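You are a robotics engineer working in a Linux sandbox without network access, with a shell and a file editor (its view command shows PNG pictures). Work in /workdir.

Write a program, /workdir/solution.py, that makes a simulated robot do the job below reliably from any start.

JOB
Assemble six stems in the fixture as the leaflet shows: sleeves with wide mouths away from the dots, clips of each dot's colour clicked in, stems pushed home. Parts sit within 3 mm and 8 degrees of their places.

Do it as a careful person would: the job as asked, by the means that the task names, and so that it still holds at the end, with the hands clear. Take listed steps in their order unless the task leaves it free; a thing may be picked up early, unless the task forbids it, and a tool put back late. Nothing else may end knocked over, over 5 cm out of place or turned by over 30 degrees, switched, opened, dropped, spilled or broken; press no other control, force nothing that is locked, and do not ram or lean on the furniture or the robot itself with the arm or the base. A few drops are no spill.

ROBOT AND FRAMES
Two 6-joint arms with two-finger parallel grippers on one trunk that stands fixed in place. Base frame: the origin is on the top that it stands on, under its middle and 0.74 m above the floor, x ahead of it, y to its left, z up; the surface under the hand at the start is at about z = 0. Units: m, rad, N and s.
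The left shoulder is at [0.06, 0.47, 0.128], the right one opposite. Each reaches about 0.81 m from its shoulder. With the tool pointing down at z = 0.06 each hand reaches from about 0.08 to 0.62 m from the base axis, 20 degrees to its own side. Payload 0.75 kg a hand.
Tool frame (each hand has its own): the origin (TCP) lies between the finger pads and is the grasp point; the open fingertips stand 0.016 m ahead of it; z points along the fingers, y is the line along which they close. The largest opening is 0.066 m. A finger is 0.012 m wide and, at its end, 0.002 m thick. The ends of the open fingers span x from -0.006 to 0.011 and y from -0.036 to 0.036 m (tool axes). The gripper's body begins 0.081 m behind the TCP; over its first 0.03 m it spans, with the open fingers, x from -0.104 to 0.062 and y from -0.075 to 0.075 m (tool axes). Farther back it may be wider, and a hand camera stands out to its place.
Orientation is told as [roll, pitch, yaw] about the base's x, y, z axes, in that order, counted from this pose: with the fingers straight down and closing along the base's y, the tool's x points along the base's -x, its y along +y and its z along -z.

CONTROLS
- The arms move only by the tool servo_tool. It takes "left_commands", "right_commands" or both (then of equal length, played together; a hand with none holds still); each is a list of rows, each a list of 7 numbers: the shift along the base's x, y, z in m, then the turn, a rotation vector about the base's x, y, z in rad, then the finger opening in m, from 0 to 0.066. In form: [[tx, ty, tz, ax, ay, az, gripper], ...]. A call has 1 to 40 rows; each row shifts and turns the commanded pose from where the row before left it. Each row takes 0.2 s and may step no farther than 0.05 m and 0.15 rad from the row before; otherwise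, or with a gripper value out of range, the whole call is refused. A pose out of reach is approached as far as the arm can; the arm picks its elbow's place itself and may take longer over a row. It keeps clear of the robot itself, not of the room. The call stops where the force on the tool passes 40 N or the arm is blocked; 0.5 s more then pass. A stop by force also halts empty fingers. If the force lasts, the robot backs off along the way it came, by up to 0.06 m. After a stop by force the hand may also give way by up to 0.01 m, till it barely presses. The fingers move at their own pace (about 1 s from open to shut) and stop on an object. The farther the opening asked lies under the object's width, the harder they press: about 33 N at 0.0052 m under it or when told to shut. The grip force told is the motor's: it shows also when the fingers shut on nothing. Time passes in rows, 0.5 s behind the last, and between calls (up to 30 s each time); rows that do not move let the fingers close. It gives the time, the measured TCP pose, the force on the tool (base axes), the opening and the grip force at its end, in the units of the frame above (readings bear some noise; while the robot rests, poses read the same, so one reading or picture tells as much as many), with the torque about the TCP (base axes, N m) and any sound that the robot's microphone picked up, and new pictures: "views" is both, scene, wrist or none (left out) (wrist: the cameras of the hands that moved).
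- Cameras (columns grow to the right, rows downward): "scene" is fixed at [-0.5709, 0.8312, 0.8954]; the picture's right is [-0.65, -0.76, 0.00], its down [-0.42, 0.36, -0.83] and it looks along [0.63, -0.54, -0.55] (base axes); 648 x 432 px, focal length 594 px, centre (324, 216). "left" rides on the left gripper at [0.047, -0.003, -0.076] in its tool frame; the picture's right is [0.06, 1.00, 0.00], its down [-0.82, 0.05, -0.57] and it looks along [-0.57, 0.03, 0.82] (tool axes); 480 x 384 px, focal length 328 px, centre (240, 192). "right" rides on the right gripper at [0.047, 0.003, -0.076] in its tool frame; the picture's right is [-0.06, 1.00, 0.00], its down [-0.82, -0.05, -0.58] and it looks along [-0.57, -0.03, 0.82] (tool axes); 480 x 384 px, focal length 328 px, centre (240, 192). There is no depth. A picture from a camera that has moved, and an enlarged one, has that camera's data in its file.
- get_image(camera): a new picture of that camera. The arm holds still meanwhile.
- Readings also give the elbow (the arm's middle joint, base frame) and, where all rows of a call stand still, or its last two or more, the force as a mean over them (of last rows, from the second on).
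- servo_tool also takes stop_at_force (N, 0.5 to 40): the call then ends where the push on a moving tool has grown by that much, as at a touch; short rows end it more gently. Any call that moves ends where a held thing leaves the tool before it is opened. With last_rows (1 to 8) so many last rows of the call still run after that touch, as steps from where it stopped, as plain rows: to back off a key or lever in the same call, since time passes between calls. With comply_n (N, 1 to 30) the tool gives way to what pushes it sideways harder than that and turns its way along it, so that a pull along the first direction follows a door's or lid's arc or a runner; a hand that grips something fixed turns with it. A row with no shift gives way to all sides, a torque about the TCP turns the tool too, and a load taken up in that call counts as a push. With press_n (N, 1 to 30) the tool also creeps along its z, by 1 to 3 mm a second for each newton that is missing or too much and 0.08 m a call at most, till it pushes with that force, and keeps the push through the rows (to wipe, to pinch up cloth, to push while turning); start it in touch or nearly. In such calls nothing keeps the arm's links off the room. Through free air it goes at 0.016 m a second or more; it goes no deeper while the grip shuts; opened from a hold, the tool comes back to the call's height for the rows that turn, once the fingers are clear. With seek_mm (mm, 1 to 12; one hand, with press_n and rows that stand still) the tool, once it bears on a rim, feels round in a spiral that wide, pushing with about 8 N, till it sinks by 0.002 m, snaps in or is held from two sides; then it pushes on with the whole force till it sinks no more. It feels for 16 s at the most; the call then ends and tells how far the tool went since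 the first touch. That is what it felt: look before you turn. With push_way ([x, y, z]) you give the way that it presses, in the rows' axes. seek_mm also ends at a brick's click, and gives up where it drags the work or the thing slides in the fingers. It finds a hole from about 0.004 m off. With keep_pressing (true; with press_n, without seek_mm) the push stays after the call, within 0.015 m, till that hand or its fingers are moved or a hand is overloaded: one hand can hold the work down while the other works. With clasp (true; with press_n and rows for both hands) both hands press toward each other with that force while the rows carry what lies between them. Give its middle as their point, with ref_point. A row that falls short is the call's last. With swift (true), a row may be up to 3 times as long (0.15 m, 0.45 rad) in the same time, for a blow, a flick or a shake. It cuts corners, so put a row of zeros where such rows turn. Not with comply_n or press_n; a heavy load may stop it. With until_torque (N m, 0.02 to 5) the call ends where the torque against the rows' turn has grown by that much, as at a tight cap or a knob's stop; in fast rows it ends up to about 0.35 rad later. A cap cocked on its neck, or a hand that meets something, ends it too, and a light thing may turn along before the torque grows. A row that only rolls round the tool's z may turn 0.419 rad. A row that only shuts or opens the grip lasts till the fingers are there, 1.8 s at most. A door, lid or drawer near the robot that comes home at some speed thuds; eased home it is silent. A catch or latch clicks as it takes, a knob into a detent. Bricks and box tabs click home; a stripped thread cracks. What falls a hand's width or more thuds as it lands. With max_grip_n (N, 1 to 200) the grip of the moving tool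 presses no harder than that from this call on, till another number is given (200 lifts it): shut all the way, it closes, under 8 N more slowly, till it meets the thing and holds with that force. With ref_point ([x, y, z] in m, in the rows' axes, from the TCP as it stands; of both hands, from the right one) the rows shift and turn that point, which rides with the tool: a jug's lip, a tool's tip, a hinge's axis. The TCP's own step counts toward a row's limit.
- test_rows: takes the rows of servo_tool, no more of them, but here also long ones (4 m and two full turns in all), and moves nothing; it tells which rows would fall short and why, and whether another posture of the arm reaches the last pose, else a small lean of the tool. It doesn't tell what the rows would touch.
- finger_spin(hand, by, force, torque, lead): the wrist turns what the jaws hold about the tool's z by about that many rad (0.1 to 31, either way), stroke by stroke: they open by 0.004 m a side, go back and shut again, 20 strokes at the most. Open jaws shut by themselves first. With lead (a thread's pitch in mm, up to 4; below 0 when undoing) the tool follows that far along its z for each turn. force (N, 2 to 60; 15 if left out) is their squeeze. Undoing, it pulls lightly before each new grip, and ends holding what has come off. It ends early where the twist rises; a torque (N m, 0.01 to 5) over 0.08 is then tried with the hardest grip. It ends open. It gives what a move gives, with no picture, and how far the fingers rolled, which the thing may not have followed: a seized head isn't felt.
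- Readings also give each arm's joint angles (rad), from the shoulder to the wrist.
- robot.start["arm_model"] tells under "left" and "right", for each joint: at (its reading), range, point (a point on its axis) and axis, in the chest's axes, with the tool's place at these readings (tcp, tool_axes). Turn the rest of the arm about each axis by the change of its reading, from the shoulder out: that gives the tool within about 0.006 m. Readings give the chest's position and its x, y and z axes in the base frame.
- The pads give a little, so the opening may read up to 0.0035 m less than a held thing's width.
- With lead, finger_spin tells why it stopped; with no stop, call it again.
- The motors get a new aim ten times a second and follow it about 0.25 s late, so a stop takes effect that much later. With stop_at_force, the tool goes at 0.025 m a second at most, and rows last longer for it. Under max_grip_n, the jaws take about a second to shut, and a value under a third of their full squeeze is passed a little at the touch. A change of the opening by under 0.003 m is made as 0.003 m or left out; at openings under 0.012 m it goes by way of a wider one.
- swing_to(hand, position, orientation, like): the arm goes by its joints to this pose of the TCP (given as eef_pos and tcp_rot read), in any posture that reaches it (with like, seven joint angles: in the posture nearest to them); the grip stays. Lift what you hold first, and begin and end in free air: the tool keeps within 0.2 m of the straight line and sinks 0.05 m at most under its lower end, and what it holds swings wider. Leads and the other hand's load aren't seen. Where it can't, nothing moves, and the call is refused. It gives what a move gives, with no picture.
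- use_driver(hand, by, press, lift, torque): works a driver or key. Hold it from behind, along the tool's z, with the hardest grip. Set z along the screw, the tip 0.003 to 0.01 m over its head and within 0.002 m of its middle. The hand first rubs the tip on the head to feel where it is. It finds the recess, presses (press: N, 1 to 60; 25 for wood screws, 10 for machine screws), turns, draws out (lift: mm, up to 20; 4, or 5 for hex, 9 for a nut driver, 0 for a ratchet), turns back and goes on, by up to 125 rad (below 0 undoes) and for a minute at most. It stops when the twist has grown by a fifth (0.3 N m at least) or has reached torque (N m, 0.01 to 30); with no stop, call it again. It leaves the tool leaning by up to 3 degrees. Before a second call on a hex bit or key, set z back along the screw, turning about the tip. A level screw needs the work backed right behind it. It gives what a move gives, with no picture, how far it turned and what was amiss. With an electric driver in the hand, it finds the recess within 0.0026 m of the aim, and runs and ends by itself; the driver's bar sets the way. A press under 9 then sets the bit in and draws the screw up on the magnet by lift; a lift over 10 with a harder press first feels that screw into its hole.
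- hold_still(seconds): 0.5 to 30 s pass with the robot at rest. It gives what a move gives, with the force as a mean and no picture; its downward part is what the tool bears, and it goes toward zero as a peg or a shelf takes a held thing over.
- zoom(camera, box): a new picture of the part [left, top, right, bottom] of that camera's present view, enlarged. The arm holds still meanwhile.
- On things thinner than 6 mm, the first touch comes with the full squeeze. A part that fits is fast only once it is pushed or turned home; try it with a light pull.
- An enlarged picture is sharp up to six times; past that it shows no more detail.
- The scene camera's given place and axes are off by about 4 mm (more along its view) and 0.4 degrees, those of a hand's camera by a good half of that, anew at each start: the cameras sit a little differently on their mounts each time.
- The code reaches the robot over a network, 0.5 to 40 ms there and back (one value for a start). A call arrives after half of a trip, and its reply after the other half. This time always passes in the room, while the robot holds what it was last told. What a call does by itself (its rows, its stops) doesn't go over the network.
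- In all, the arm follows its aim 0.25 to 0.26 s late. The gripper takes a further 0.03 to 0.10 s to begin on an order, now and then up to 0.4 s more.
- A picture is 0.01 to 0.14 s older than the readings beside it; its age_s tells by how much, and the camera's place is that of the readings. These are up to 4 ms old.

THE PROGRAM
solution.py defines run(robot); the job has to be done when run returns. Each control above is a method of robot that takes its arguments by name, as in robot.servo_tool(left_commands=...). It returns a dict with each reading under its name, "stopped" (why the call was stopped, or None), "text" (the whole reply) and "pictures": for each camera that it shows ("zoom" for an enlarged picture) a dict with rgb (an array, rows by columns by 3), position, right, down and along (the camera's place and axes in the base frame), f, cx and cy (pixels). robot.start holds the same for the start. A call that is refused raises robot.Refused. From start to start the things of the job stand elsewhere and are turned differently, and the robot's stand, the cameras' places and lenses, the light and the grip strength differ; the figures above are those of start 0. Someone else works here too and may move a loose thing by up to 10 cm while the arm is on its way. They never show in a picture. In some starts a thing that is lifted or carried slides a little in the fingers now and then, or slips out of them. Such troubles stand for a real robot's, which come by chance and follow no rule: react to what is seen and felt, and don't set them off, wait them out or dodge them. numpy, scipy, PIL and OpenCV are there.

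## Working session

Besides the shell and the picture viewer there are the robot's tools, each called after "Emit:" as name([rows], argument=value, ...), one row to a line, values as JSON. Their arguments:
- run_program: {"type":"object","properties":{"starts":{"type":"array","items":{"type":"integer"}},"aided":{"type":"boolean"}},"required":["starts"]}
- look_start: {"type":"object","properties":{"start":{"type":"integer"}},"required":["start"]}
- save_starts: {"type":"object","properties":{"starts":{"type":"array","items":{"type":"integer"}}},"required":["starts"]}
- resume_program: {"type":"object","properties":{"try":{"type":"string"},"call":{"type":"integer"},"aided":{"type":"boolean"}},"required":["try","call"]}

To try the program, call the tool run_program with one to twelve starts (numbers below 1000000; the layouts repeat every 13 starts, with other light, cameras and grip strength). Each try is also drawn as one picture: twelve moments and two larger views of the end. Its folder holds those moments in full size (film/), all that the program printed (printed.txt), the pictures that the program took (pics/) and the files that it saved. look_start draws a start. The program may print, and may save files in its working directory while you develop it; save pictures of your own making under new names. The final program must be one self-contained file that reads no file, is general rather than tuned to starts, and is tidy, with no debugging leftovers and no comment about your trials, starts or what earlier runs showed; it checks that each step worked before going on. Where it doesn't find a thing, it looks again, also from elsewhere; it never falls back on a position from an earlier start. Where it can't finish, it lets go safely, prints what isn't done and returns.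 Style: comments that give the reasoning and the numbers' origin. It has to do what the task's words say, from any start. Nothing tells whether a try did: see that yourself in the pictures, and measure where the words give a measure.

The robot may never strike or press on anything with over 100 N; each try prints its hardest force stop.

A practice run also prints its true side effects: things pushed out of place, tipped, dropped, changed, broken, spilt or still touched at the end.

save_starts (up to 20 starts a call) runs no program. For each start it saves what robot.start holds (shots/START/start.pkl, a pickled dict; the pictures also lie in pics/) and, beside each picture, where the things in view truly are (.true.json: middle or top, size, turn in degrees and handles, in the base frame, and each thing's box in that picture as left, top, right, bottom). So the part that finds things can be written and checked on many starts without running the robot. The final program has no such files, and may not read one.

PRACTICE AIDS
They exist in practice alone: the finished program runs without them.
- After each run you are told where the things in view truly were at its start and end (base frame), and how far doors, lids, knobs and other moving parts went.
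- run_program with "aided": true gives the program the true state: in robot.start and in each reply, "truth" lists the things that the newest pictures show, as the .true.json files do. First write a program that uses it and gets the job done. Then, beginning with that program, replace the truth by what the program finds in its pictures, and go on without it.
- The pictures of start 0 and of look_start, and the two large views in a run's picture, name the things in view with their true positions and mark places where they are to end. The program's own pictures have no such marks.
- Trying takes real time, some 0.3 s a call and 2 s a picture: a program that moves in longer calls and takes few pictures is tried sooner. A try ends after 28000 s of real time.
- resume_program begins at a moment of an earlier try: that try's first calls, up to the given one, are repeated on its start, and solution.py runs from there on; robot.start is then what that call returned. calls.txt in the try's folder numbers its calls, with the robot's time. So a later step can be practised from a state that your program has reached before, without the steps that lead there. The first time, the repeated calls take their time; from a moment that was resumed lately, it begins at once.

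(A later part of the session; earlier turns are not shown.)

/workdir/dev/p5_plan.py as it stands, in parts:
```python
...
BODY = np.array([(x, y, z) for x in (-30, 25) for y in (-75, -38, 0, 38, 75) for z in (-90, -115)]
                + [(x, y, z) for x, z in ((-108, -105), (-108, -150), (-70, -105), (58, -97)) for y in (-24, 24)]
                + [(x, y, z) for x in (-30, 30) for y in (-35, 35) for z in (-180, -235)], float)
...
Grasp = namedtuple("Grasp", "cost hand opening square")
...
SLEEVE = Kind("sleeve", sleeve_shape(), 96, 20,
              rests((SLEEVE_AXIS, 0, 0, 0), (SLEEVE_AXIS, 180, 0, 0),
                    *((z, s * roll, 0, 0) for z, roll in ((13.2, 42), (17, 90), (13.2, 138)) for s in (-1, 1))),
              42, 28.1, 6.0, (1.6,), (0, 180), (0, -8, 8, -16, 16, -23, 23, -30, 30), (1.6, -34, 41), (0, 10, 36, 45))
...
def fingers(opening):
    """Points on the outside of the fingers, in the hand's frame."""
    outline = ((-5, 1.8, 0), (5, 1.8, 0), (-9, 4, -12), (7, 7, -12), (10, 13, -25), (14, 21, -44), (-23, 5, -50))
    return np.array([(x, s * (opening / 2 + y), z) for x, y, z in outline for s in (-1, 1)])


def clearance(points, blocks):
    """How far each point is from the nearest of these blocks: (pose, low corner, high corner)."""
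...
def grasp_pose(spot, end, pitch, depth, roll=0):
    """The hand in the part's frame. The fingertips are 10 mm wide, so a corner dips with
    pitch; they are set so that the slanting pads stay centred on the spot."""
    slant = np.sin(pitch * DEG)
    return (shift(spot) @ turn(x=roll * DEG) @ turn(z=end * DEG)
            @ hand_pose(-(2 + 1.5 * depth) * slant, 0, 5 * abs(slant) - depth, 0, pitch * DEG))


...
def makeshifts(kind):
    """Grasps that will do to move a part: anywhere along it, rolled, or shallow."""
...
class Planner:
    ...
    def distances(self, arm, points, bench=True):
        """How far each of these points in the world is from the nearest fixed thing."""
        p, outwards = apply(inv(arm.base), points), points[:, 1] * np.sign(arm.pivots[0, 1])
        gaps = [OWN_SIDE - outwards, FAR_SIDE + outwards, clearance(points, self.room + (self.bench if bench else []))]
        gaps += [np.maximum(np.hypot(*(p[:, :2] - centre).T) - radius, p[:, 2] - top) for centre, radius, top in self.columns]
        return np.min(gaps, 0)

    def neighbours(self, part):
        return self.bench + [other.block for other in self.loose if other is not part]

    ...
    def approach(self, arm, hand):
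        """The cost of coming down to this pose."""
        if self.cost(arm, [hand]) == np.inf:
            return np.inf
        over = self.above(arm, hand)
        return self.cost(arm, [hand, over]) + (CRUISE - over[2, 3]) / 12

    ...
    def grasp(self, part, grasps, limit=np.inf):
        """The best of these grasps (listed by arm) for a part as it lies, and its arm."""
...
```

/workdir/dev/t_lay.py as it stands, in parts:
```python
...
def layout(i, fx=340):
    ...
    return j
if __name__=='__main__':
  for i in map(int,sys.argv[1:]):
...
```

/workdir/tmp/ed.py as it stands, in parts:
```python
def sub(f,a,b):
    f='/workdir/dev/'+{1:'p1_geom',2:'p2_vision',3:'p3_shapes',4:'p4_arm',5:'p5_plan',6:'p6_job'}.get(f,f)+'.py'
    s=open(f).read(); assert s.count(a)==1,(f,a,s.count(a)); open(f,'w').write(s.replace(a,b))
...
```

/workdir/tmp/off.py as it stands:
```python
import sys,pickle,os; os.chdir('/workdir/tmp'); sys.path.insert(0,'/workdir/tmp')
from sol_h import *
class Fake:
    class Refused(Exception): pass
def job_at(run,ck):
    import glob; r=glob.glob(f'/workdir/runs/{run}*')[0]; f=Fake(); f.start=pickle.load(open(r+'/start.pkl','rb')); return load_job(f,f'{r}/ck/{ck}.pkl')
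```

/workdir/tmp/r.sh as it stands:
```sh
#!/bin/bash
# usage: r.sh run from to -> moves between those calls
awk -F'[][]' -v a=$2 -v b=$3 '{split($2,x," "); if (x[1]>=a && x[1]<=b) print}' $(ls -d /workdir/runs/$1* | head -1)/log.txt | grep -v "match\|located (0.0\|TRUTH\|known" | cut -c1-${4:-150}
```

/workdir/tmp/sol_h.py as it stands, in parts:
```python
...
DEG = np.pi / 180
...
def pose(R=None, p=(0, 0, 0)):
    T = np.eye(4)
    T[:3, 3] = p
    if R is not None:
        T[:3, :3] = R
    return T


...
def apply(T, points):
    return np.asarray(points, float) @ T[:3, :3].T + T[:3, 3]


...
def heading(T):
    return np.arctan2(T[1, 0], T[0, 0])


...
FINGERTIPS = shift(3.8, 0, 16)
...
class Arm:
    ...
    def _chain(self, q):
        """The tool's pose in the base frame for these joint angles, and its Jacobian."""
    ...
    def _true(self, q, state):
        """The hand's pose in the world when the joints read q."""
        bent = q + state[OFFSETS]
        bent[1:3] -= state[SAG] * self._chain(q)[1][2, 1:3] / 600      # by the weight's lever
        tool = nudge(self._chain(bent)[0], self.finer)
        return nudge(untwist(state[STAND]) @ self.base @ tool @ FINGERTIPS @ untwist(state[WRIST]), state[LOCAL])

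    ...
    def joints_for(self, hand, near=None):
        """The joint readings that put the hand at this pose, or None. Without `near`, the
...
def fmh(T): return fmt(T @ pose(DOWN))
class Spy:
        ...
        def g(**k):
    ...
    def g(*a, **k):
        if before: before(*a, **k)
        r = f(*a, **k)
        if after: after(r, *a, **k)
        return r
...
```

```bash
cd /workdir; tmp/r.sh 039_start7 1 2000 250 | grep -B4 "did not get there" | grep -v "match\|located" | cut -c1-230 | head -42
```

```text
[378 589s]   go (-120.5,-361.2,34.8|0.0,16.0,-97.3) off [ 0.6 -1.   4. ]
[379 590s]   r 2 [ -0.3   2.2 -10.8] g24  -> [ 192.5 -361.6   45. ] F [1.4, -1.7, 2.6] w24.6 
[379 590s]   go (-120.3,-359.3,28.0|0.0,16.0,-97.3) off [-1.2  0.9 -0.1]
[380 591s]   r 2 [ 1.6  1.  -8.7] g24  -> [ 193.  -361.6   42.8] F [-0.5, 1.1, 2.9] w24.6 {'right hand out of reach, approached as far as the arm can': "row 2 (row 2: the arm would meet the robot's body; short by 0.004 m and 0.0 r
[380 591s] MISHAP the right arm did not get there
--
[387 597s]   go (-120.2,-359.5,28.0|0.0,16.0,-97.8) off [-1.6  0.4 -0.5]
[388 598s]   r 2 [ 1.5 -0.8 -0.1] g24  -> [ 192.4 -362.8   43.6] F [-1.1, -1.5, 2.2] w23.9 
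[388 598s]   go (-120.2,-359.5,27.5|0.4,16.1,-97.8) off [-1.1 -0.1 -0.8]
[389 599s]   r 2 [ 0.6  2.  -8.4] g24  -> [ 192.1 -362.1   43.1] F [-0.4, -1.0, 2.3] w23.9 {'right hand out of reach, approached as far as the arm can': "row 2 (row 2: the arm would meet the robot's body; short by 0.008 m and 0.0 
[389 599s] MISHAP the right arm did not get there
--
[584 824s]   l 4 [  0.1 -14.6 -72.4] g66  -> [219.  381.4  48.9] F [0.9, 0.8, 1.9] w65.7 {'left hand out of reach, approached as far as the arm can': "row 3 (row 3: the arm would meet the robot's body; short by 0.003 m and 0.0 rad
[584 824s]   go (-94.3,382.4,31.9|0.0,-12.0,-96.1) off [-1.2  1.6  0.5]
[586 825s]   l 3 [  1.   -3.8 -14.1] g26  -> [218.3 380.4  47.8] F [1.1, 2.0, 3.0] w25.6 {'left hand out of reach, approached as far as the arm can': "row 2 (row 2: the arm would meet the robot's body; short by 0.007 m and 0.017 r
[586 825s] MISHAP the left arm did not get there
--
[590 829s]   l 3 [ -8.1 -12.2 -67.3] g66  -> [221.3 382.   49.6] F [0.6, 1.7, 3.1] w65.7 
[590 829s]   go (-94.7,381.4,31.9|0.0,-12.0,-96.1) off [1.8 3.3 1.3]
[592 830s]   l 3 [ -1.5  -5.5 -15. ] g26  -> [220.7 380.   44. ] F [2.6, 0.9, 2.0] w25.6 {'left hand out of reach, approached as far as the arm can': "row 2 (row 2: the arm would meet the robot's body; short by 0.006 m and 0.0 rad
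[592 830s] MISHAP the left arm did not get there
--
[596 834s]   l 3 [-10.2 -11.5 -68.3] g66  -> [220.1 379.1  46.1] F [1.2, 0.9, 3.3] w65.7 
[596 834s]   go (-94.6,381.6,31.9|0.0,-12.0,-96.0) off [ 0.4  0.  -2.3]
[598 835s]   l 2 [ -0.5  -2.5 -11.1] g26  -> [219.8 379.   45.2] F [0.4, 1.5, 2.4] w25.6 {'left hand out of reach, approached as far as the arm can': "row 1 (row 1: the arm would meet the robot's body; short by 0.004 m and 0.0 rad
[598 835s] MISHAP the left arm did not get there
--
[603 840s]   l 3 [ -2.6 -19.8 -63.2] g66  -> [221.2 385.   53.3] F [1.7, 1.4, 3.1] w65.7 {'left hand out of reach, approached as far as the arm can': "row 3 (row 3: the arm would meet the robot's body; short by 0.007 m and 0.0 rad
[603 840s]   go (-94.2,384.1,31.6|0.0,-18.0,-96.1) off [-0.6  2.1  4. ]
[605 841s]   l 4 [  0.3  -5.6 -16.7] g26  -> [219.9 384.5  51.5] F [0.6, 1.3, 0.6] w25.6 {'left hand out of reach, approached as far as the arm can': "row 2 (row 2: the arm would meet the robot's body; short by 0.005 m and 0.0 rad
[605 841s] MISHAP the left arm did not get there
--
[609 845s]   l 3 [ -9.8 -18.4 -68.1] g66  -> [222.9 384.8  48.1] F [1.2, 0.9, 1.8] w65.7 
[609 845s]   go (-94.0,384.3,31.6|-0.0,-18.0,-96.0) off [ 1.   1.5 -1.5]
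[611 846s]   l 3 [ -0.9  -5.1 -11.6] g26  -> [223.5 383.2  44.4] F [2.0, 1.2, 3.4] w25.6 {'left hand out of reach, approached as far as the arm can': "row 3 (row 3: the arm would meet the robot's body; short by 0.006 m and 0.0 rad
[611 846s] MISHAP the left arm did not get there
--
[616 852s]   l 3 [ -7.7 -13.  -68.1] g66  -> [220.3 380.1  47.6] F [2.1, 1.0, 2.7] w65.7 
[616 852s]   go (-94.9,381.4,31.9|0.0,-12.0,-96.0) off [ 1.   1.  -1.6]
[618 853s]   l 3 [ -0.7  -2.2 -12. ] g26  -> [221.3 379.7  45.7] F [1.4, 1.6, 2.8] w25.6 {'left hand out of reach, approached as far as the arm can': "row 2 (row 2: the arm would meet the robot's body; short by 0.004 m and 0.0 rad
[618 853s] MISHAP the left arm did not get there
--
```

```bash
cd /workdir; cat > dev/t_mast.py <<'E'
import sys; sys.path.insert(0,'/workdir/dev')
from t_lay import *
from multiprocessing import Pool
FX={0:365,1:365,2:315,3:365,4:315,5:315,6:315,7:315,8:315,9:365,10:365,11:315,12:315}
def one(i):
    out=[]; n=len(layout(i,FX[i]).plan.loose)
    for k in range(n):
        p=layout(i,FX[i]).plan.loose[k]
        if p.small or p.pose[0,3]+FX[i]>175 or abs(p.pose[1,3])>300: continue
        row=[]
        for off in (-0.04,0,0.04):
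            j=layout(i,FX[i]); p=j.plan.loose[k]
            if len(sys.argv)>1: j.plan.bench[1]=(np.eye(4),(-141,-58,0),(141,58,float(sys.argv[1])))
            for a in j.arms: a.state[0]=off
            t=time.time(); g,a=j.plan.grasp(p,dict.fromkeys(j.arms,makeshifts(p.kind)))
            row.append(f'{a.side[0]}{g.cost:.0f}{fmh(g.hand)}' if a else 'NONE')
        out.append(f'{i} {p.kind.name} ({p.pose[0,3]+FX[i]:.0f},{p.pose[1,3]:.0f},{heading(p.pose)/DEG:.0f}) '+' '.join(row)+f' {time.time()-t:.0f}s')
    return out
if __name__=='__main__':
    with Pool(2) as P:
        for o in P.imap(one,range(13)):
            for l in o: print(l.replace('.0,',',').replace('.0)',')').replace('.0|','|'),flush=True)
E
time python3 dev/t_mast.py
```

```text
0 sleeve (150,-43,-97) r5(-1.2,-0.8,-4.6|10.3,-14.8,177.3) r3(-1.2,-0.8,-4.6|10.3,-14.8,177.3) r3(1.6,-1,-5.9|10,0,180) 1s
0 stem (120,244,-117) l4(-12,-0.6,-3.2|-10,0,0) l4(-12,-0.6,-3.2|-10,0,0) l4(-12,-0.6,-3.2|-10,0,0) 2s
0 sleeve (91,-270,151) r7(6.8,0.6,-3.6|-11.3,27.5,174.7) r7(4.4,0.8,-4.6|-10.3,14.8,177.3) r6(1.6,1,-5.9|-10,0,180) 4s
1 sleeve (74,-227,-80) r12(1.6,0,0|-36,0,0) r12(1.6,0,0|-36,0,0) r5(1.6,-1,-5.9|-10,0,0) 1s
1 stem (154,187,85) l1(35,0,-4|0,0,180) l0(-12,0,-4|0,0,180) l0(-12,0,-4|0,0,180) 0s
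2 sleeve (73,-160,55) r13(1.6,0,0|-36,0,180) r9(38.2,0.8,-4.6|10.3,14.8,2.7) r6(41,1,-5.9|10,0,0) 2s
2 stem (43,183,-173) l3(-8.2,-0,-1.7|0,28,180) l3(-8.2,-0,-1.7|0,28,180) l3(-8.2,-0,-1.7|0,28,180) 0s
3 stem (106,294,-112) l9(35,-0.6,-3.2|-10,0,0) l7(-13.8,-0.3,-2|10.3,-14.8,177.3) l5(-13.8,-0.3,-2|10.3,-14.8,177.3) 1s
4 sleeve (0,-272,98) r15(1.6,0,0|36,0,0) r13(1.6,0,0|36,0,0) r12(1.6,0,0|36,0,0) 0s
4 stem (97,195,130) l6(-55,0.6,-3.2|-10,0,180) l4(-8,0,-1.5|0,-30,0) l4(-55,0,-4|0,0,180) 0s
5 stem (153,221,-61) l1(35,0,-4|0,0,0) l1(35,0,-4|0,0,0) l1(35,0,-4|0,0,0) 0s
6 sleeve (97,-259,-104) r4(4.4,-0.8,-4.6|10.3,14.8,-177.3) r3(4.4,-0.8,-4.6|10.3,14.8,-177.3) r3(4.4,-0.8,-4.6|10.3,14.8,-177.3) 0s
6 stem (143,177,8) l1(35,0,-4|0,0,0) l1(35,0,-4|0,0,0) l1(-12,0,-4|0,0,0) 0s
6 sleeve (84,-12,-95) r19(40.1,1.4,1.9|-39.4,22.3,-17.4) r19(40.1,1.4,1.9|-39.4,22.3,-17.4) l11(-26.2,-0.4,-2.4|-14,-44.1,9.9) 2s
7 stem (147,191,-97) l2(-12,0,-4|0,0,180) l0(-12,0,-4|0,0,0) l0(-12,0,-4|0,0,0) 0s
7 sleeve (-4,-236,74) r17(41,0,0|36,0,0) r15(41,0,0|36,0,0) r13(1.1,-0.8,1|36.9,12.1,9) 0s
8 sleeve (124,-53,-92) r7(35.8,-0.6,-3.6|-11.3,27.5,-5.3) r5(-3.9,-0.6,-3.4|11.5,-29.5,174.3) r3(-1.2,-0.8,-4.6|10.3,-14.8,177.3) 0s
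8 stem (63,258,161) l3(-8.2,-0,-1.7|0,28,180) l3(-9.9,-0,-2.7|0,15,180) l3(-9.9,-0,-2.7|0,15,180) 0s
8 sleeve (-14,-213,-111) NONE r18(-33.5,0.8,1|36.9,12.1,-171) r15(-34,0,0|36,0,180) 2s
9 stem (78,176,-110) l9(-10.2,-0.3,-2|10.3,14.8,-177.3) l7(-55,-0.6,-3.2|10,0,180) l6(-55,-0.6,-3.2|-10,0,0) 1s
9 sleeve (69,-139,-172) r4(9.4,0,-2.5|0,-45,0) r3(6.8,-0,-3.7|0,28,180) r2(6.8,-0,-3.7|0,28,180) 0s
10 stem (165,208,-171) l0(-12,0,-4|0,0,0) l0(-12,0,-4|0,0,0) l0(-12,0,-4|0,0,0) 0s
11 stem (120,106,-109) l4(-52.9,0,-2.7|0,-15,0) l4(-9.9,-0,-2.7|0,15,180) l2(-9.9,-0,-2.7|0,15,180) 0s
11 sleeve (112,-124,-170) r3(-31.2,0,-4.7|0,-15,0) r3(-31.2,0,-4.7|0,-15,0) r1(4.4,0,-4.7|0,-15,0) 0s
12 sleeve (160,90,22) l2(41,0,-6|0,0,0) l2(41,0,-6|0,0,0) l2(41,0,-6|0,0,0) 1s
12 stem (131,272,-109) l5(35,-0.6,-3.2|-10,0,0) l5(35,-0.6,-3.2|-10,0,0) l5(35,-0.6,-3.2|-10,0,0) 1s
real	0m46.636s
user	0m57.200s
sys	0m0.531s
```

```bash
cd /workdir; cat > dev/t_mast2.py <<'E'
import sys; sys.path.insert(0,'/workdir/dev')
from t_lay import *
from multiprocessing import Pool
def ms(kind,rolls,skews,pitches):
    G=[]
    for spot,end,pitch,roll,skew,loss in product(kind.spare_spots,(0,180),pitches,{s*r for r in rolls for s in (-1,1)},{s*r for r in skews for s in (-1,1)},(0,0.1,0.2,0.3)):
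        cost=abs(spot)/25+abs(pitch)/12+abs(roll)/6+abs(skew)/10+20*loss
        G.append(Grasp(cost,grasp_pose(spot,end+skew,pitch,kind.depth-loss*kind.width,roll),(kind.gripped+8 if roll else kind.opening)+abs(skew)/3,(spot,end,pitch,roll,skew,loss)))
    return G
def one(a):
    i,x,off=a; row=[]
    for rolls,skews,pitches in (((0,10,36,45),(0,),(0,-15,15,-30,28,-45)),((0,10,36,45),(0,25),(0,-15,15,-30,28,-45)),((0,10,18,28,36,45),(0,),(0,-15,15,-30,28,-45))):
        j=layout(i,315); p=min(j.plan.loose,key=lambda p:abs(p.pose[0,3]+315-x)+1e3*(p.kind is not SLEEVE))
        for a in j.arms: a.state[0]=off
        g,a=j.plan.grasp(p,dict.fromkeys(j.arms,ms(p.kind,rolls,skews,pitches)))
        row.append(f'{a.side[0]}{g.cost:.0f}{g.square}' if a else 'NONE')
    return f'{i} {off} '+' '.join(row)
if __name__=='__main__':
    with Pool(2) as P:
        for o in P.imap(one,[(i,x,off) for i,x in ((6,84),(8,-14),(7,-4),(4,0),(2,73)) for off in (-0.05,0)]): print(o,flush=True)
E
time python3 dev/t_mast2.py
```

```text
6 -0.05 r19(41, 0, 28, -36, 0, 0.3) r13(41, 180, -45, -10, 25, 0) r16(41, 180, -30, -28, 0, 0.2)
6 0 r19(41, 0, 28, -36, 0, 0.3) r11(41, 180, -30, -10, 25, 0) l12(-34, 0, -30, -18, 0, 0)
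8 -0.05 NONE NONE NONE
8 0 r18(-34, 180, 15, -36, 0, 0.3) r18(-34, 180, 15, -36, 0, 0.3) r18(-34, 180, 15, -36, 0, 0.3)
7 -0.05 NONE NONE NONE
7 0 r15(41, 0, 0, 36, 0, 0.3) r15(41, 0, 0, 36, 0, 0.3) r15(41, 0, 0, 36, 0, 0.3)
4 -0.05 r17(-34, 180, 0, 36, 0, 0.3) r17(-34, 180, 0, 36, 0, 0.3) r17(-34, 180, 0, 36, 0, 0.3)
4 0 r13(1.6, 0, 0, 36, 0, 0.3) r13(1.6, 0, 0, 36, 0, 0.3) r13(1.6, 0, 0, 36, 0, 0.3)
2 -0.05 r13(1.6, 180, 0, 36, 0, 0.3) r7(1.6, 180, -45, 0, -25, 0) r9(1.6, 0, 15, 18, 0, 0)
2 0 r9(41, 0, 15, 10, 0, 0) r7(1.6, 180, -45, 0, -25, 0) r5(41, 0, 0, 18, 0, 0)
real	0m32.396s
user	0m49.779s
sys	0m0.152s
```

```bash
cd /workdir/tmp; python3 - <<'E'
from off import *
import glob
for r,fx in (('035_start0',None),('035_start1',365),('037_start2',315),('037_start3',365),('034_start4',None),('037_start5',315),('039_start6',315),('039_start7',315),('035_start8',315),('039_start9',365),('039_start10',365)):
    try: j=job_at(r,'sleeve4')
    except Exception as e: print(r,e); continue
    out=[]
    for a in j.arms:
        q=np.array([1.3,0.2,2.0,0,1.3,0]); t=a._true(q,a.state)[:3,3]; n=(a._chain(q)[0]@FINGERTIPS)[:3,3]
        out.append((round(a.state[0],3),(t-n).round().tolist()))
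    print(r,fx,out)
E
```

```text
035_start0 None [(np.float64(0.002), [-369.0, -8.0, 3.0]), (np.float64(0.031), [-374.0, -15.0, -4.0])]
035_start1 365 [(np.float64(0.001), [-366.0, 2.0, -2.0]), (np.float64(-0.0), [-372.0, -8.0, -1.0])]
037_start2 315 [(np.float64(0.002), [-313.0, -3.0, 1.0]), (np.float64(-0.019), [-318.0, -0.0, 5.0])]
037_start3 365 [(np.float64(0.002), [-362.0, -2.0, -2.0]), (np.float64(-0.022), [-365.0, 4.0, 3.0])]
034_start4 None [(np.float64(-0.008), [-310.0, -11.0, 4.0]), (np.float64(0.012), [-301.0, 7.0, 4.0])]
037_start5 315 [(np.float64(-0.02), [-321.0, -1.0, 1.0]), (np.float64(-0.01), [-309.0, 1.0, 3.0])]
039_start6 315 [(np.float64(0.025), [-298.0, -8.0, 2.0]), (np.float64(0.042), [-300.0, -3.0, 2.0])]
039_start7 315 [(np.float64(0.004), [-306.0, -2.0, 2.0]), (np.float64(0.018), [-308.0, -4.0, -0.0])]
035_start8 315 [(np.float64(-0.007), [-318.0, -3.0, -1.0]), (np.float64(-0.017), [-319.0, -1.0, 3.0])]
039_start9 365 [(np.float64(-0.009), [-370.0, 5.0, -1.0]), (np.float64(-0.003), [-363.0, -2.0, 1.0])]
039_start10 365 [(np.float64(0.008), [-365.0, -5.0, -1.0]), (np.float64(-0.01), [-363.0, 4.0, 3.0])]
```

```bash
cd /workdir; python3 - <<'E'
import sys; sys.path.insert(0,'/workdir/dev')
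from t_mast2 import *
from collections import Counter
for i,x in ((8,-14),(7,-4)):
  for off in (-0.02,-0.035,-0.05):
    j=layout(i,315); p=min(j.plan.loose,key=lambda p:abs(p.pose[0,3]+315-x)+1e3*(p.kind is not SLEEVE)); a=j.arms[0]; a.state[0]=off; C=Counter(); best=[]
    for g in ms(p.kind,(18,28,36,41),(0,15,30),(0,-15,15,-30,28,-45)):
        if g.square[5] not in (0.2,0.3): continue
        h=p.frame@g.hand; q=a.joints_for(h)
        if q is None or q[0]>1.33: continue
        tips=apply(h,fingers(g.opening)); body=apply(h,BODY)
        why='tips' if tips[:,2].min()<0 else 'neigh' if clearance(tips,j.plan.neighbours(p)).min()<2 else 'bodytable' if body[:,2].min()<10 else 'body' if j.plan.distances(a,body).min()<6 else 'loose' if clearance(body,[o.block for o in j.plan.loose]).min()<6 else 'strain' if j.plan.cost(a,[h])==np.inf else 'above' if j.plan.approach(a,h)==np.inf else 'ok'
        C[why]+=1
        if why=='ok': best.append((round(g.cost+j.plan.approach(a,h)),g.square,round(q[0],2)))
    print(i,off,dict(C),sorted(best)[:3])
E
```

```text
8 -0.02 {'tips': 229, 'bodytable': 8} []
8 -0.035 {'tips': 183, 'bodytable': 6} []
8 -0.05 {'tips': 129, 'bodytable': 2} []
7 -0.02 {'tips': 425, 'ok': 13, 'above': 8, 'strain': 5, 'bodytable': 20, 'body': 5} [(16, (1.6, 0, 15, 36, 0, 0.3), np.float64(1.32)), (16, (1.6, 180, -15, 36, 0, 0.3), np.float64(1.32)), (16, (41, 0, 0, 36, 0, 0.3), np.float64(1.31))]
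7 -0.035 {'tips': 383, 'ok': 4, 'strain': 4, 'bodytable': 20, 'above': 4, 'body': 2} [(17, (41, 0, 0, 36, 0, 0.3), np.float64(1.32)), (17, (41, 180, 0, 36, 0, 0.3), np.float64(1.32)), (18, (1.6, 0, 0, 36, 0, 0.3), np.float64(1.32))]
7 -0.05 {'tips': 318, 'strain': 4, 'bodytable': 20, 'body': 2, 'above': 2} []
```

```bash
cd /workdir; for a in "039_start7 446 466" "039_start9 378 396" "039_start10 322 344"; do echo "== $a"; tmp/r.sh $a 150 | grep -v "match\|^\[[0-9]* [0-9]*s\]   [lr] .*w[0-9.]* $" | cut -c1-135 | tail -22; set -- $a; grep TRUTH runs/$1/log.txt | awk -F'[][ ]' -v n=$3 '$2>=n-3 && $2<=n+1' | python3 -c "
import sys,ast
for l in sys.stdin:
    t=ast.literal_eval(l[l.index('TRUTH')+6:]); print([a for a in t if a[0].endswith('cli') and a[1][2]>28])"; done
```

```text
== 039_start7 446 466
[448 662s]   go (24.8,1.6,72.4|-1.6,-0.5,90.1) off [2.  3.1 4.2]
[449 662s]   located (24.6,0.0,42.7|0.7,-1.1,-90.0) score 0.69 hand (26.9,4.5,76.4|-1.8,-1.0,90.1)
[449 662s]   located (25.2,-1.0,58.5|3.3,-2.0,-96.5) score 0.73 hand (26.8,4.5,76.3|-1.8,-1.0,90.1)
[451 665s]   go (25.0,0.1,67.0|-1.8,-1.0,90.1) off [ 0.1 -0.2 -4.7]
[452 666s]   go (25.0,0.1,66.0|-1.9,-1.0,90.1) off [0.2 0.2 4.7]
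[453 667s]   go (25.0,0.1,66.0|-1.9,-0.9,90.1) off [-0.8 -0.4 -3.2]
[454 668s]   go (25.0,0.1,61.0|-2.0,-1.0,90.1) off [0.1 0.5 1.4]
[455 669s]   lean [-0. -0. -4.] (25.3,-0.1,62.3|-2.3,-1.2,90.3)
[456 669s]   lean [-0. -0. -4.] (25.2,-0.5,61.9|-2.3,-1.2,90.3)
[457 670s]   lean [-0. -0. -4.] (25.4,-1.0,61.6|-2.4,-1.3,90.3)
[458 671s]   lean [-0. -0. -4.] (25.2,-1.3,61.4|-2.3,-1.3,90.2)
[459 672s]   lean [-0. -0. -4.] (25.2,-1.5,61.3|-2.3,-1.1,90.3)
[460 672s]   lean [-0. -0. -4.] (25.3,-1.6,61.2|-2.3,-1.1,90.3)
[461 673s]   lean [-0. -0. -4.] (25.2,-1.5,61.0|-2.3,-1.1,90.3)
[462 675s]   go (25.2,-1.5,86.0|-2.3,-1.1,90.3) off [ 0.3  0.9 -1.4]
[464 676s]   located (24.5,-0.2,42.7|0.7,-1.1,-90.1) score 0.67 hand (25.8,-0.3,85.2|-2.1,-1.1,90.6)
[464 676s]   located (25.1,-1.8,58.5|-1.6,6.5,-96.9) score 0.77 hand (25.7,-0.3,85.1|-2.1,-1.1,90.6)
[464 676s] MISHAP the clip has not clicked in
[466 677s]   go (25.5,-0.4,90.0|-2.1,-1.1,90.6) off [-0.1 -0.1  1.4]
[466 677s]  CHOSE ('blue clip', '(25.1,-1.8,58.5|-1.6,6.5,-96.9)', 'left', 0.4, '(0.0,0.0,-2.0|0.0,0.0,180.0)', 'square')
[('blucli', [340, 1, 57], -98.0, 15), ('grecli', [290, -1, 55], -91.0, 0), ('blucli', [243, -1, 55], -88.0, 0)]
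== 039_start9 378 396
[379 610s]   go (-71.4,-0.9,71.6|-2.2,-0.2,90.0) off [1.9 1.8 2.1]
[380 610s]   located (-71.4,-0.1,42.6|1.6,-1.1,-90.1) score 0.62 hand (-69.5,0.9,73.6|-2.4,-0.2,89.8)
[380 610s]   located (-71.3,-2.0,58.5|3.4,3.3,-91.9) score 0.69 hand (-69.6,0.8,73.5|-2.4,-0.2,89.8)
[382 613s]   go (-71.5,-2.0,67.0|-2.4,-0.2,89.8) off [1.1 0.6 1.3]
[383 614s]   go (-71.5,-2.0,68.2|-2.5,-0.6,89.8) off [-0.4 -0.8 -0.8]
[384 615s]   go (-71.5,-2.0,61.0|-2.4,-0.7,89.8) off [-0.4 -0.8  1.9]
[385 616s]   lean [-0. -0. -4.] (-71.8,-2.7,61.8|-2.5,-0.7,89.5)
[386 617s]   lean [-0. -0. -4.] (-71.8,-2.7,61.5|-2.5,-0.7,89.5)
[387 617s]   lean [-0. -0. -4.] (-71.8,-2.7,61.5|-2.5,-0.7,89.5)
[388 618s]   lean [-0. -0. -4.] (-71.9,-2.9,61.4|-2.3,-0.6,89.3)
[389 619s]   lean [-0. -0. -4.] (-71.9,-2.9,61.4|-2.3,-0.6,89.3)
[390 620s]   lean [-0. -0. -4.] (-71.7,-2.9,61.3|-2.3,-0.6,89.3)
[391 620s]   lean [-0. -0. -4.] (-71.7,-2.9,61.3|-2.3,-0.6,89.3)
[392 622s]   go (-71.7,-2.9,86.3|-2.3,-0.6,89.3) off [-0.2  1.3 -2.3]
[394 623s]   located (-71.5,-0.0,42.7|1.6,-1.0,-90.1) score 0.63 hand (-71.7,-0.7,86.1|-2.3,-0.9,89.7)
[394 623s]   located (-71.7,-1.9,58.4|-0.3,6.2,-91.7) score 0.74 hand (-71.7,-0.7,86.0|-2.4,-0.9,89.7)
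[394 623s] MISHAP the clip has not clicked in
[396 624s]   go (-71.9,-0.8,90.0|-2.4,-0.9,89.7) off [0.6 0.3 0.3]
[396 624s]  CHOSE ('blue clip', '(-71.7,-1.9,58.4|-0.3,6.2,-91.7)', 'left', 0.0, '(0.0,0.0,-2.0|0.0,0.0,0.0)', 'square')
[('redcli', [245, -2, 55], -91.0, 0), ('blucli', [293, 1, 58], -90.0, 10)]
== 039_start10 322 344
[322 514s]   go (-71.4,-3.6,60.3|-1.0,8.7,90.4) off [-0.2  0.4  2.3]
[323 516s]   go (-71.4,-3.6,54.3|-1.0,8.9,90.4) off [-0.5  1.2  4.5]
[326 518s]   go (-71.8,0.7,72.4|-1.2,8.0,90.4) off [ 0.2 -1.7 -0.9]
[327 518s]   located (-71.3,-0.1,42.5|1.4,-0.8,-90.0) score 0.72 hand (-71.7,-0.8,71.5|-1.1,8.0,90.2)
[327 518s]   located (-71.5,-0.9,58.4|0.3,-0.6,-86.7) score 0.75 hand (-71.7,-0.9,71.4|-1.1,8.0,90.2)
[329 521s]   go (-71.5,-5.8,67.6|-1.1,8.0,90.2) off [-0.7  2.7  1.3]
[330 522s]   go (-71.5,-5.8,68.9|-1.2,8.8,90.2) off [-0.7 -1.3  0.2]
[331 523s]   go (-71.5,-5.8,69.1|-1.2,8.3,90.2) off [ 0.5 -0.8 -0.1]
[332 524s]   go (-71.5,-5.8,61.6|-1.2,8.3,90.2) off [0.8 0.8 0. ]
[333 524s]   lean [-0. -0. -4.] (-70.7,-5.4,61.0|-1.2,8.0,90.2)
[334 525s]   lean [-0. -0. -4.] (-70.7,-5.4,60.9|-1.2,7.8,90.2)
[335 526s]   lean [-0. -0. -4.] (-70.8,-5.5,60.7|-1.2,7.9,90.1)
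[336 527s]   lean [-0. -0. -4.] (-70.6,-5.5,60.6|-1.2,7.8,90.1)
[337 528s]   lean [-0. -0. -4.] (-70.7,-5.5,60.5|-1.1,7.8,90.1)
[338 528s]   lean [-0. -0. -4.] (-70.5,-5.6,60.5|-1.2,7.8,90.1)
[339 529s]   lean [-0. -0. -4.] (-70.7,-5.6,60.4|-1.1,7.8,90.1)
[340 530s]   go (-70.7,-5.6,85.4|-1.1,7.8,90.1) off [-0.3 -1.1 -2.9]
[342 532s]   located (-71.4,0.3,42.6|1.2,-0.9,-90.1) score 0.68 hand (-71.4,-7.0,83.9|-0.8,8.1,89.8)
[342 532s]   located (-71.6,-3.1,58.3|0.4,1.6,-86.6) score 0.84 hand (-71.4,-7.0,83.9|-0.8,8.1,89.8)
[342 532s] MISHAP the clip has not clicked in
[344 533s]   go (-71.5,-6.1,90.0|-0.8,8.1,89.8) off [1.2 1.4 2.2]
[344 533s]  CHOSE ('blue clip', '(-71.6,-3.1,58.3|0.4,1.6,-86.6)', 'right', 0.0, '(0.0,0.0,-2.0|0.0,0.0,180.0)', 'square')
[('blucli', [293, 0, 56], -86.0, 0)]
```

```bash
cd /workdir; ls dev tmp | head -120; wc -l dev/p*.py; cat dev/mk.sh; cat tmp/ed.py
```

```text
dev:
col.py
err0.py
err1.py
fing0.py
fingfit.py
fixfit.py
fk0.py
hooks.py
kin0.py
lag.py
leaf.py
mk.sh
p1_geom.py
p2_vision.py
p3_shapes.py
p4_arm.py
p5_plan.py
p6_job.py
parts.py
raw.py
rematch.py
shapefit.py
stiff.py
t_body.py
t_clip.py
t_find.py
t_fix.py
t_lay.py
t_mast.py
t_mast2.py
t_plan.py
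t_room.py
t_tip.py
vis0.py
x1.py
x10.py
x11.py
x12.py
x13.py
x2.py
x3.py
x4.py
x5.py
x6.py
x7.py
x8.py
x9.py

tmp:
a.png
b.png
ck
cl.pkl
crop.py
d.py
dots0.py
ed.py
err.pkl
fix.pkl
fl.pkl
g.py
grid.py
jq.py
lay.py
lay_new.txt
lay_old.txt
leaf.png
leafa0.png
leafa1.png
leafa2.png
leafa3.png
leafa4.png
leafa5.png
leafb.png
leafb0.png
leafb1.png
leafb2.png
leafb3.png
lib0.py
log.txt
m0.png
m12.png
m6.png
mont.py
o_fl0.png
o_fl1.png
o_fl2.png
o_fl3.png
o_fl4.png
o_fl5.png
o_fl6.png
o_fr0.png
o_fr1.png
o_fr2.png
o_fr3.png
o_fr4.png
o_fr5.png
o_fr6.png
off.py
ov.sh
probe.py
probe2.pkl
probe3.py
probe4.py
probe5.py
probe6.py
probe7.py
q.py
r.sh
raw.pkl
seat.py
sl.pkl
sol_h.py
st.pkl
sum.sh
t1.py
t2.py
t3.py
tp1.txt
   170 dev/p1_geom.py
   248 dev/p2_vision.py
   154 dev/p3_shapes.py
   350 dev/p4_arm.py
   313 dev/p5_plan.py
   602 dev/p6_job.py
    69 dev/parts.py
  1906 total
#!/bin/bash
cd /workdir; cat dev/p1_geom.py dev/p2_vision.py dev/p3_shapes.py dev/p4_arm.py dev/p5_plan.py dev/p6_job.py $(for f in "$@"; do echo dev/$f.py; done) > solution.py; python3 -m py_compile solution.py
def sub(f,a,b):
    f='/workdir/dev/'+{1:'p1_geom',2:'p2_vision',3:'p3_shapes',4:'p4_arm',5:'p5_plan',6:'p6_job'}.get(f,f)+'.py'
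    s=open(f).read(); assert s.count(a)==1,(f,a,s.count(a)); open(f,'w').write(s.replace(a,b))
def between(f,a,b,new):
    f='/workdir/dev/'+{1:'p1_geom',2:'p2_vision',3:'p3_shapes',4:'p4_arm',5:'p5_plan',6:'p6_job'}.get(f,f)+'.py'
    s=open(f).read(); assert s.count(a)==1,(f,a,s.count(a)); i=s.index(a); j=s.index(b,i) if b else len(s); open(f,'w').write(s[:i]+new+s[j:])
```

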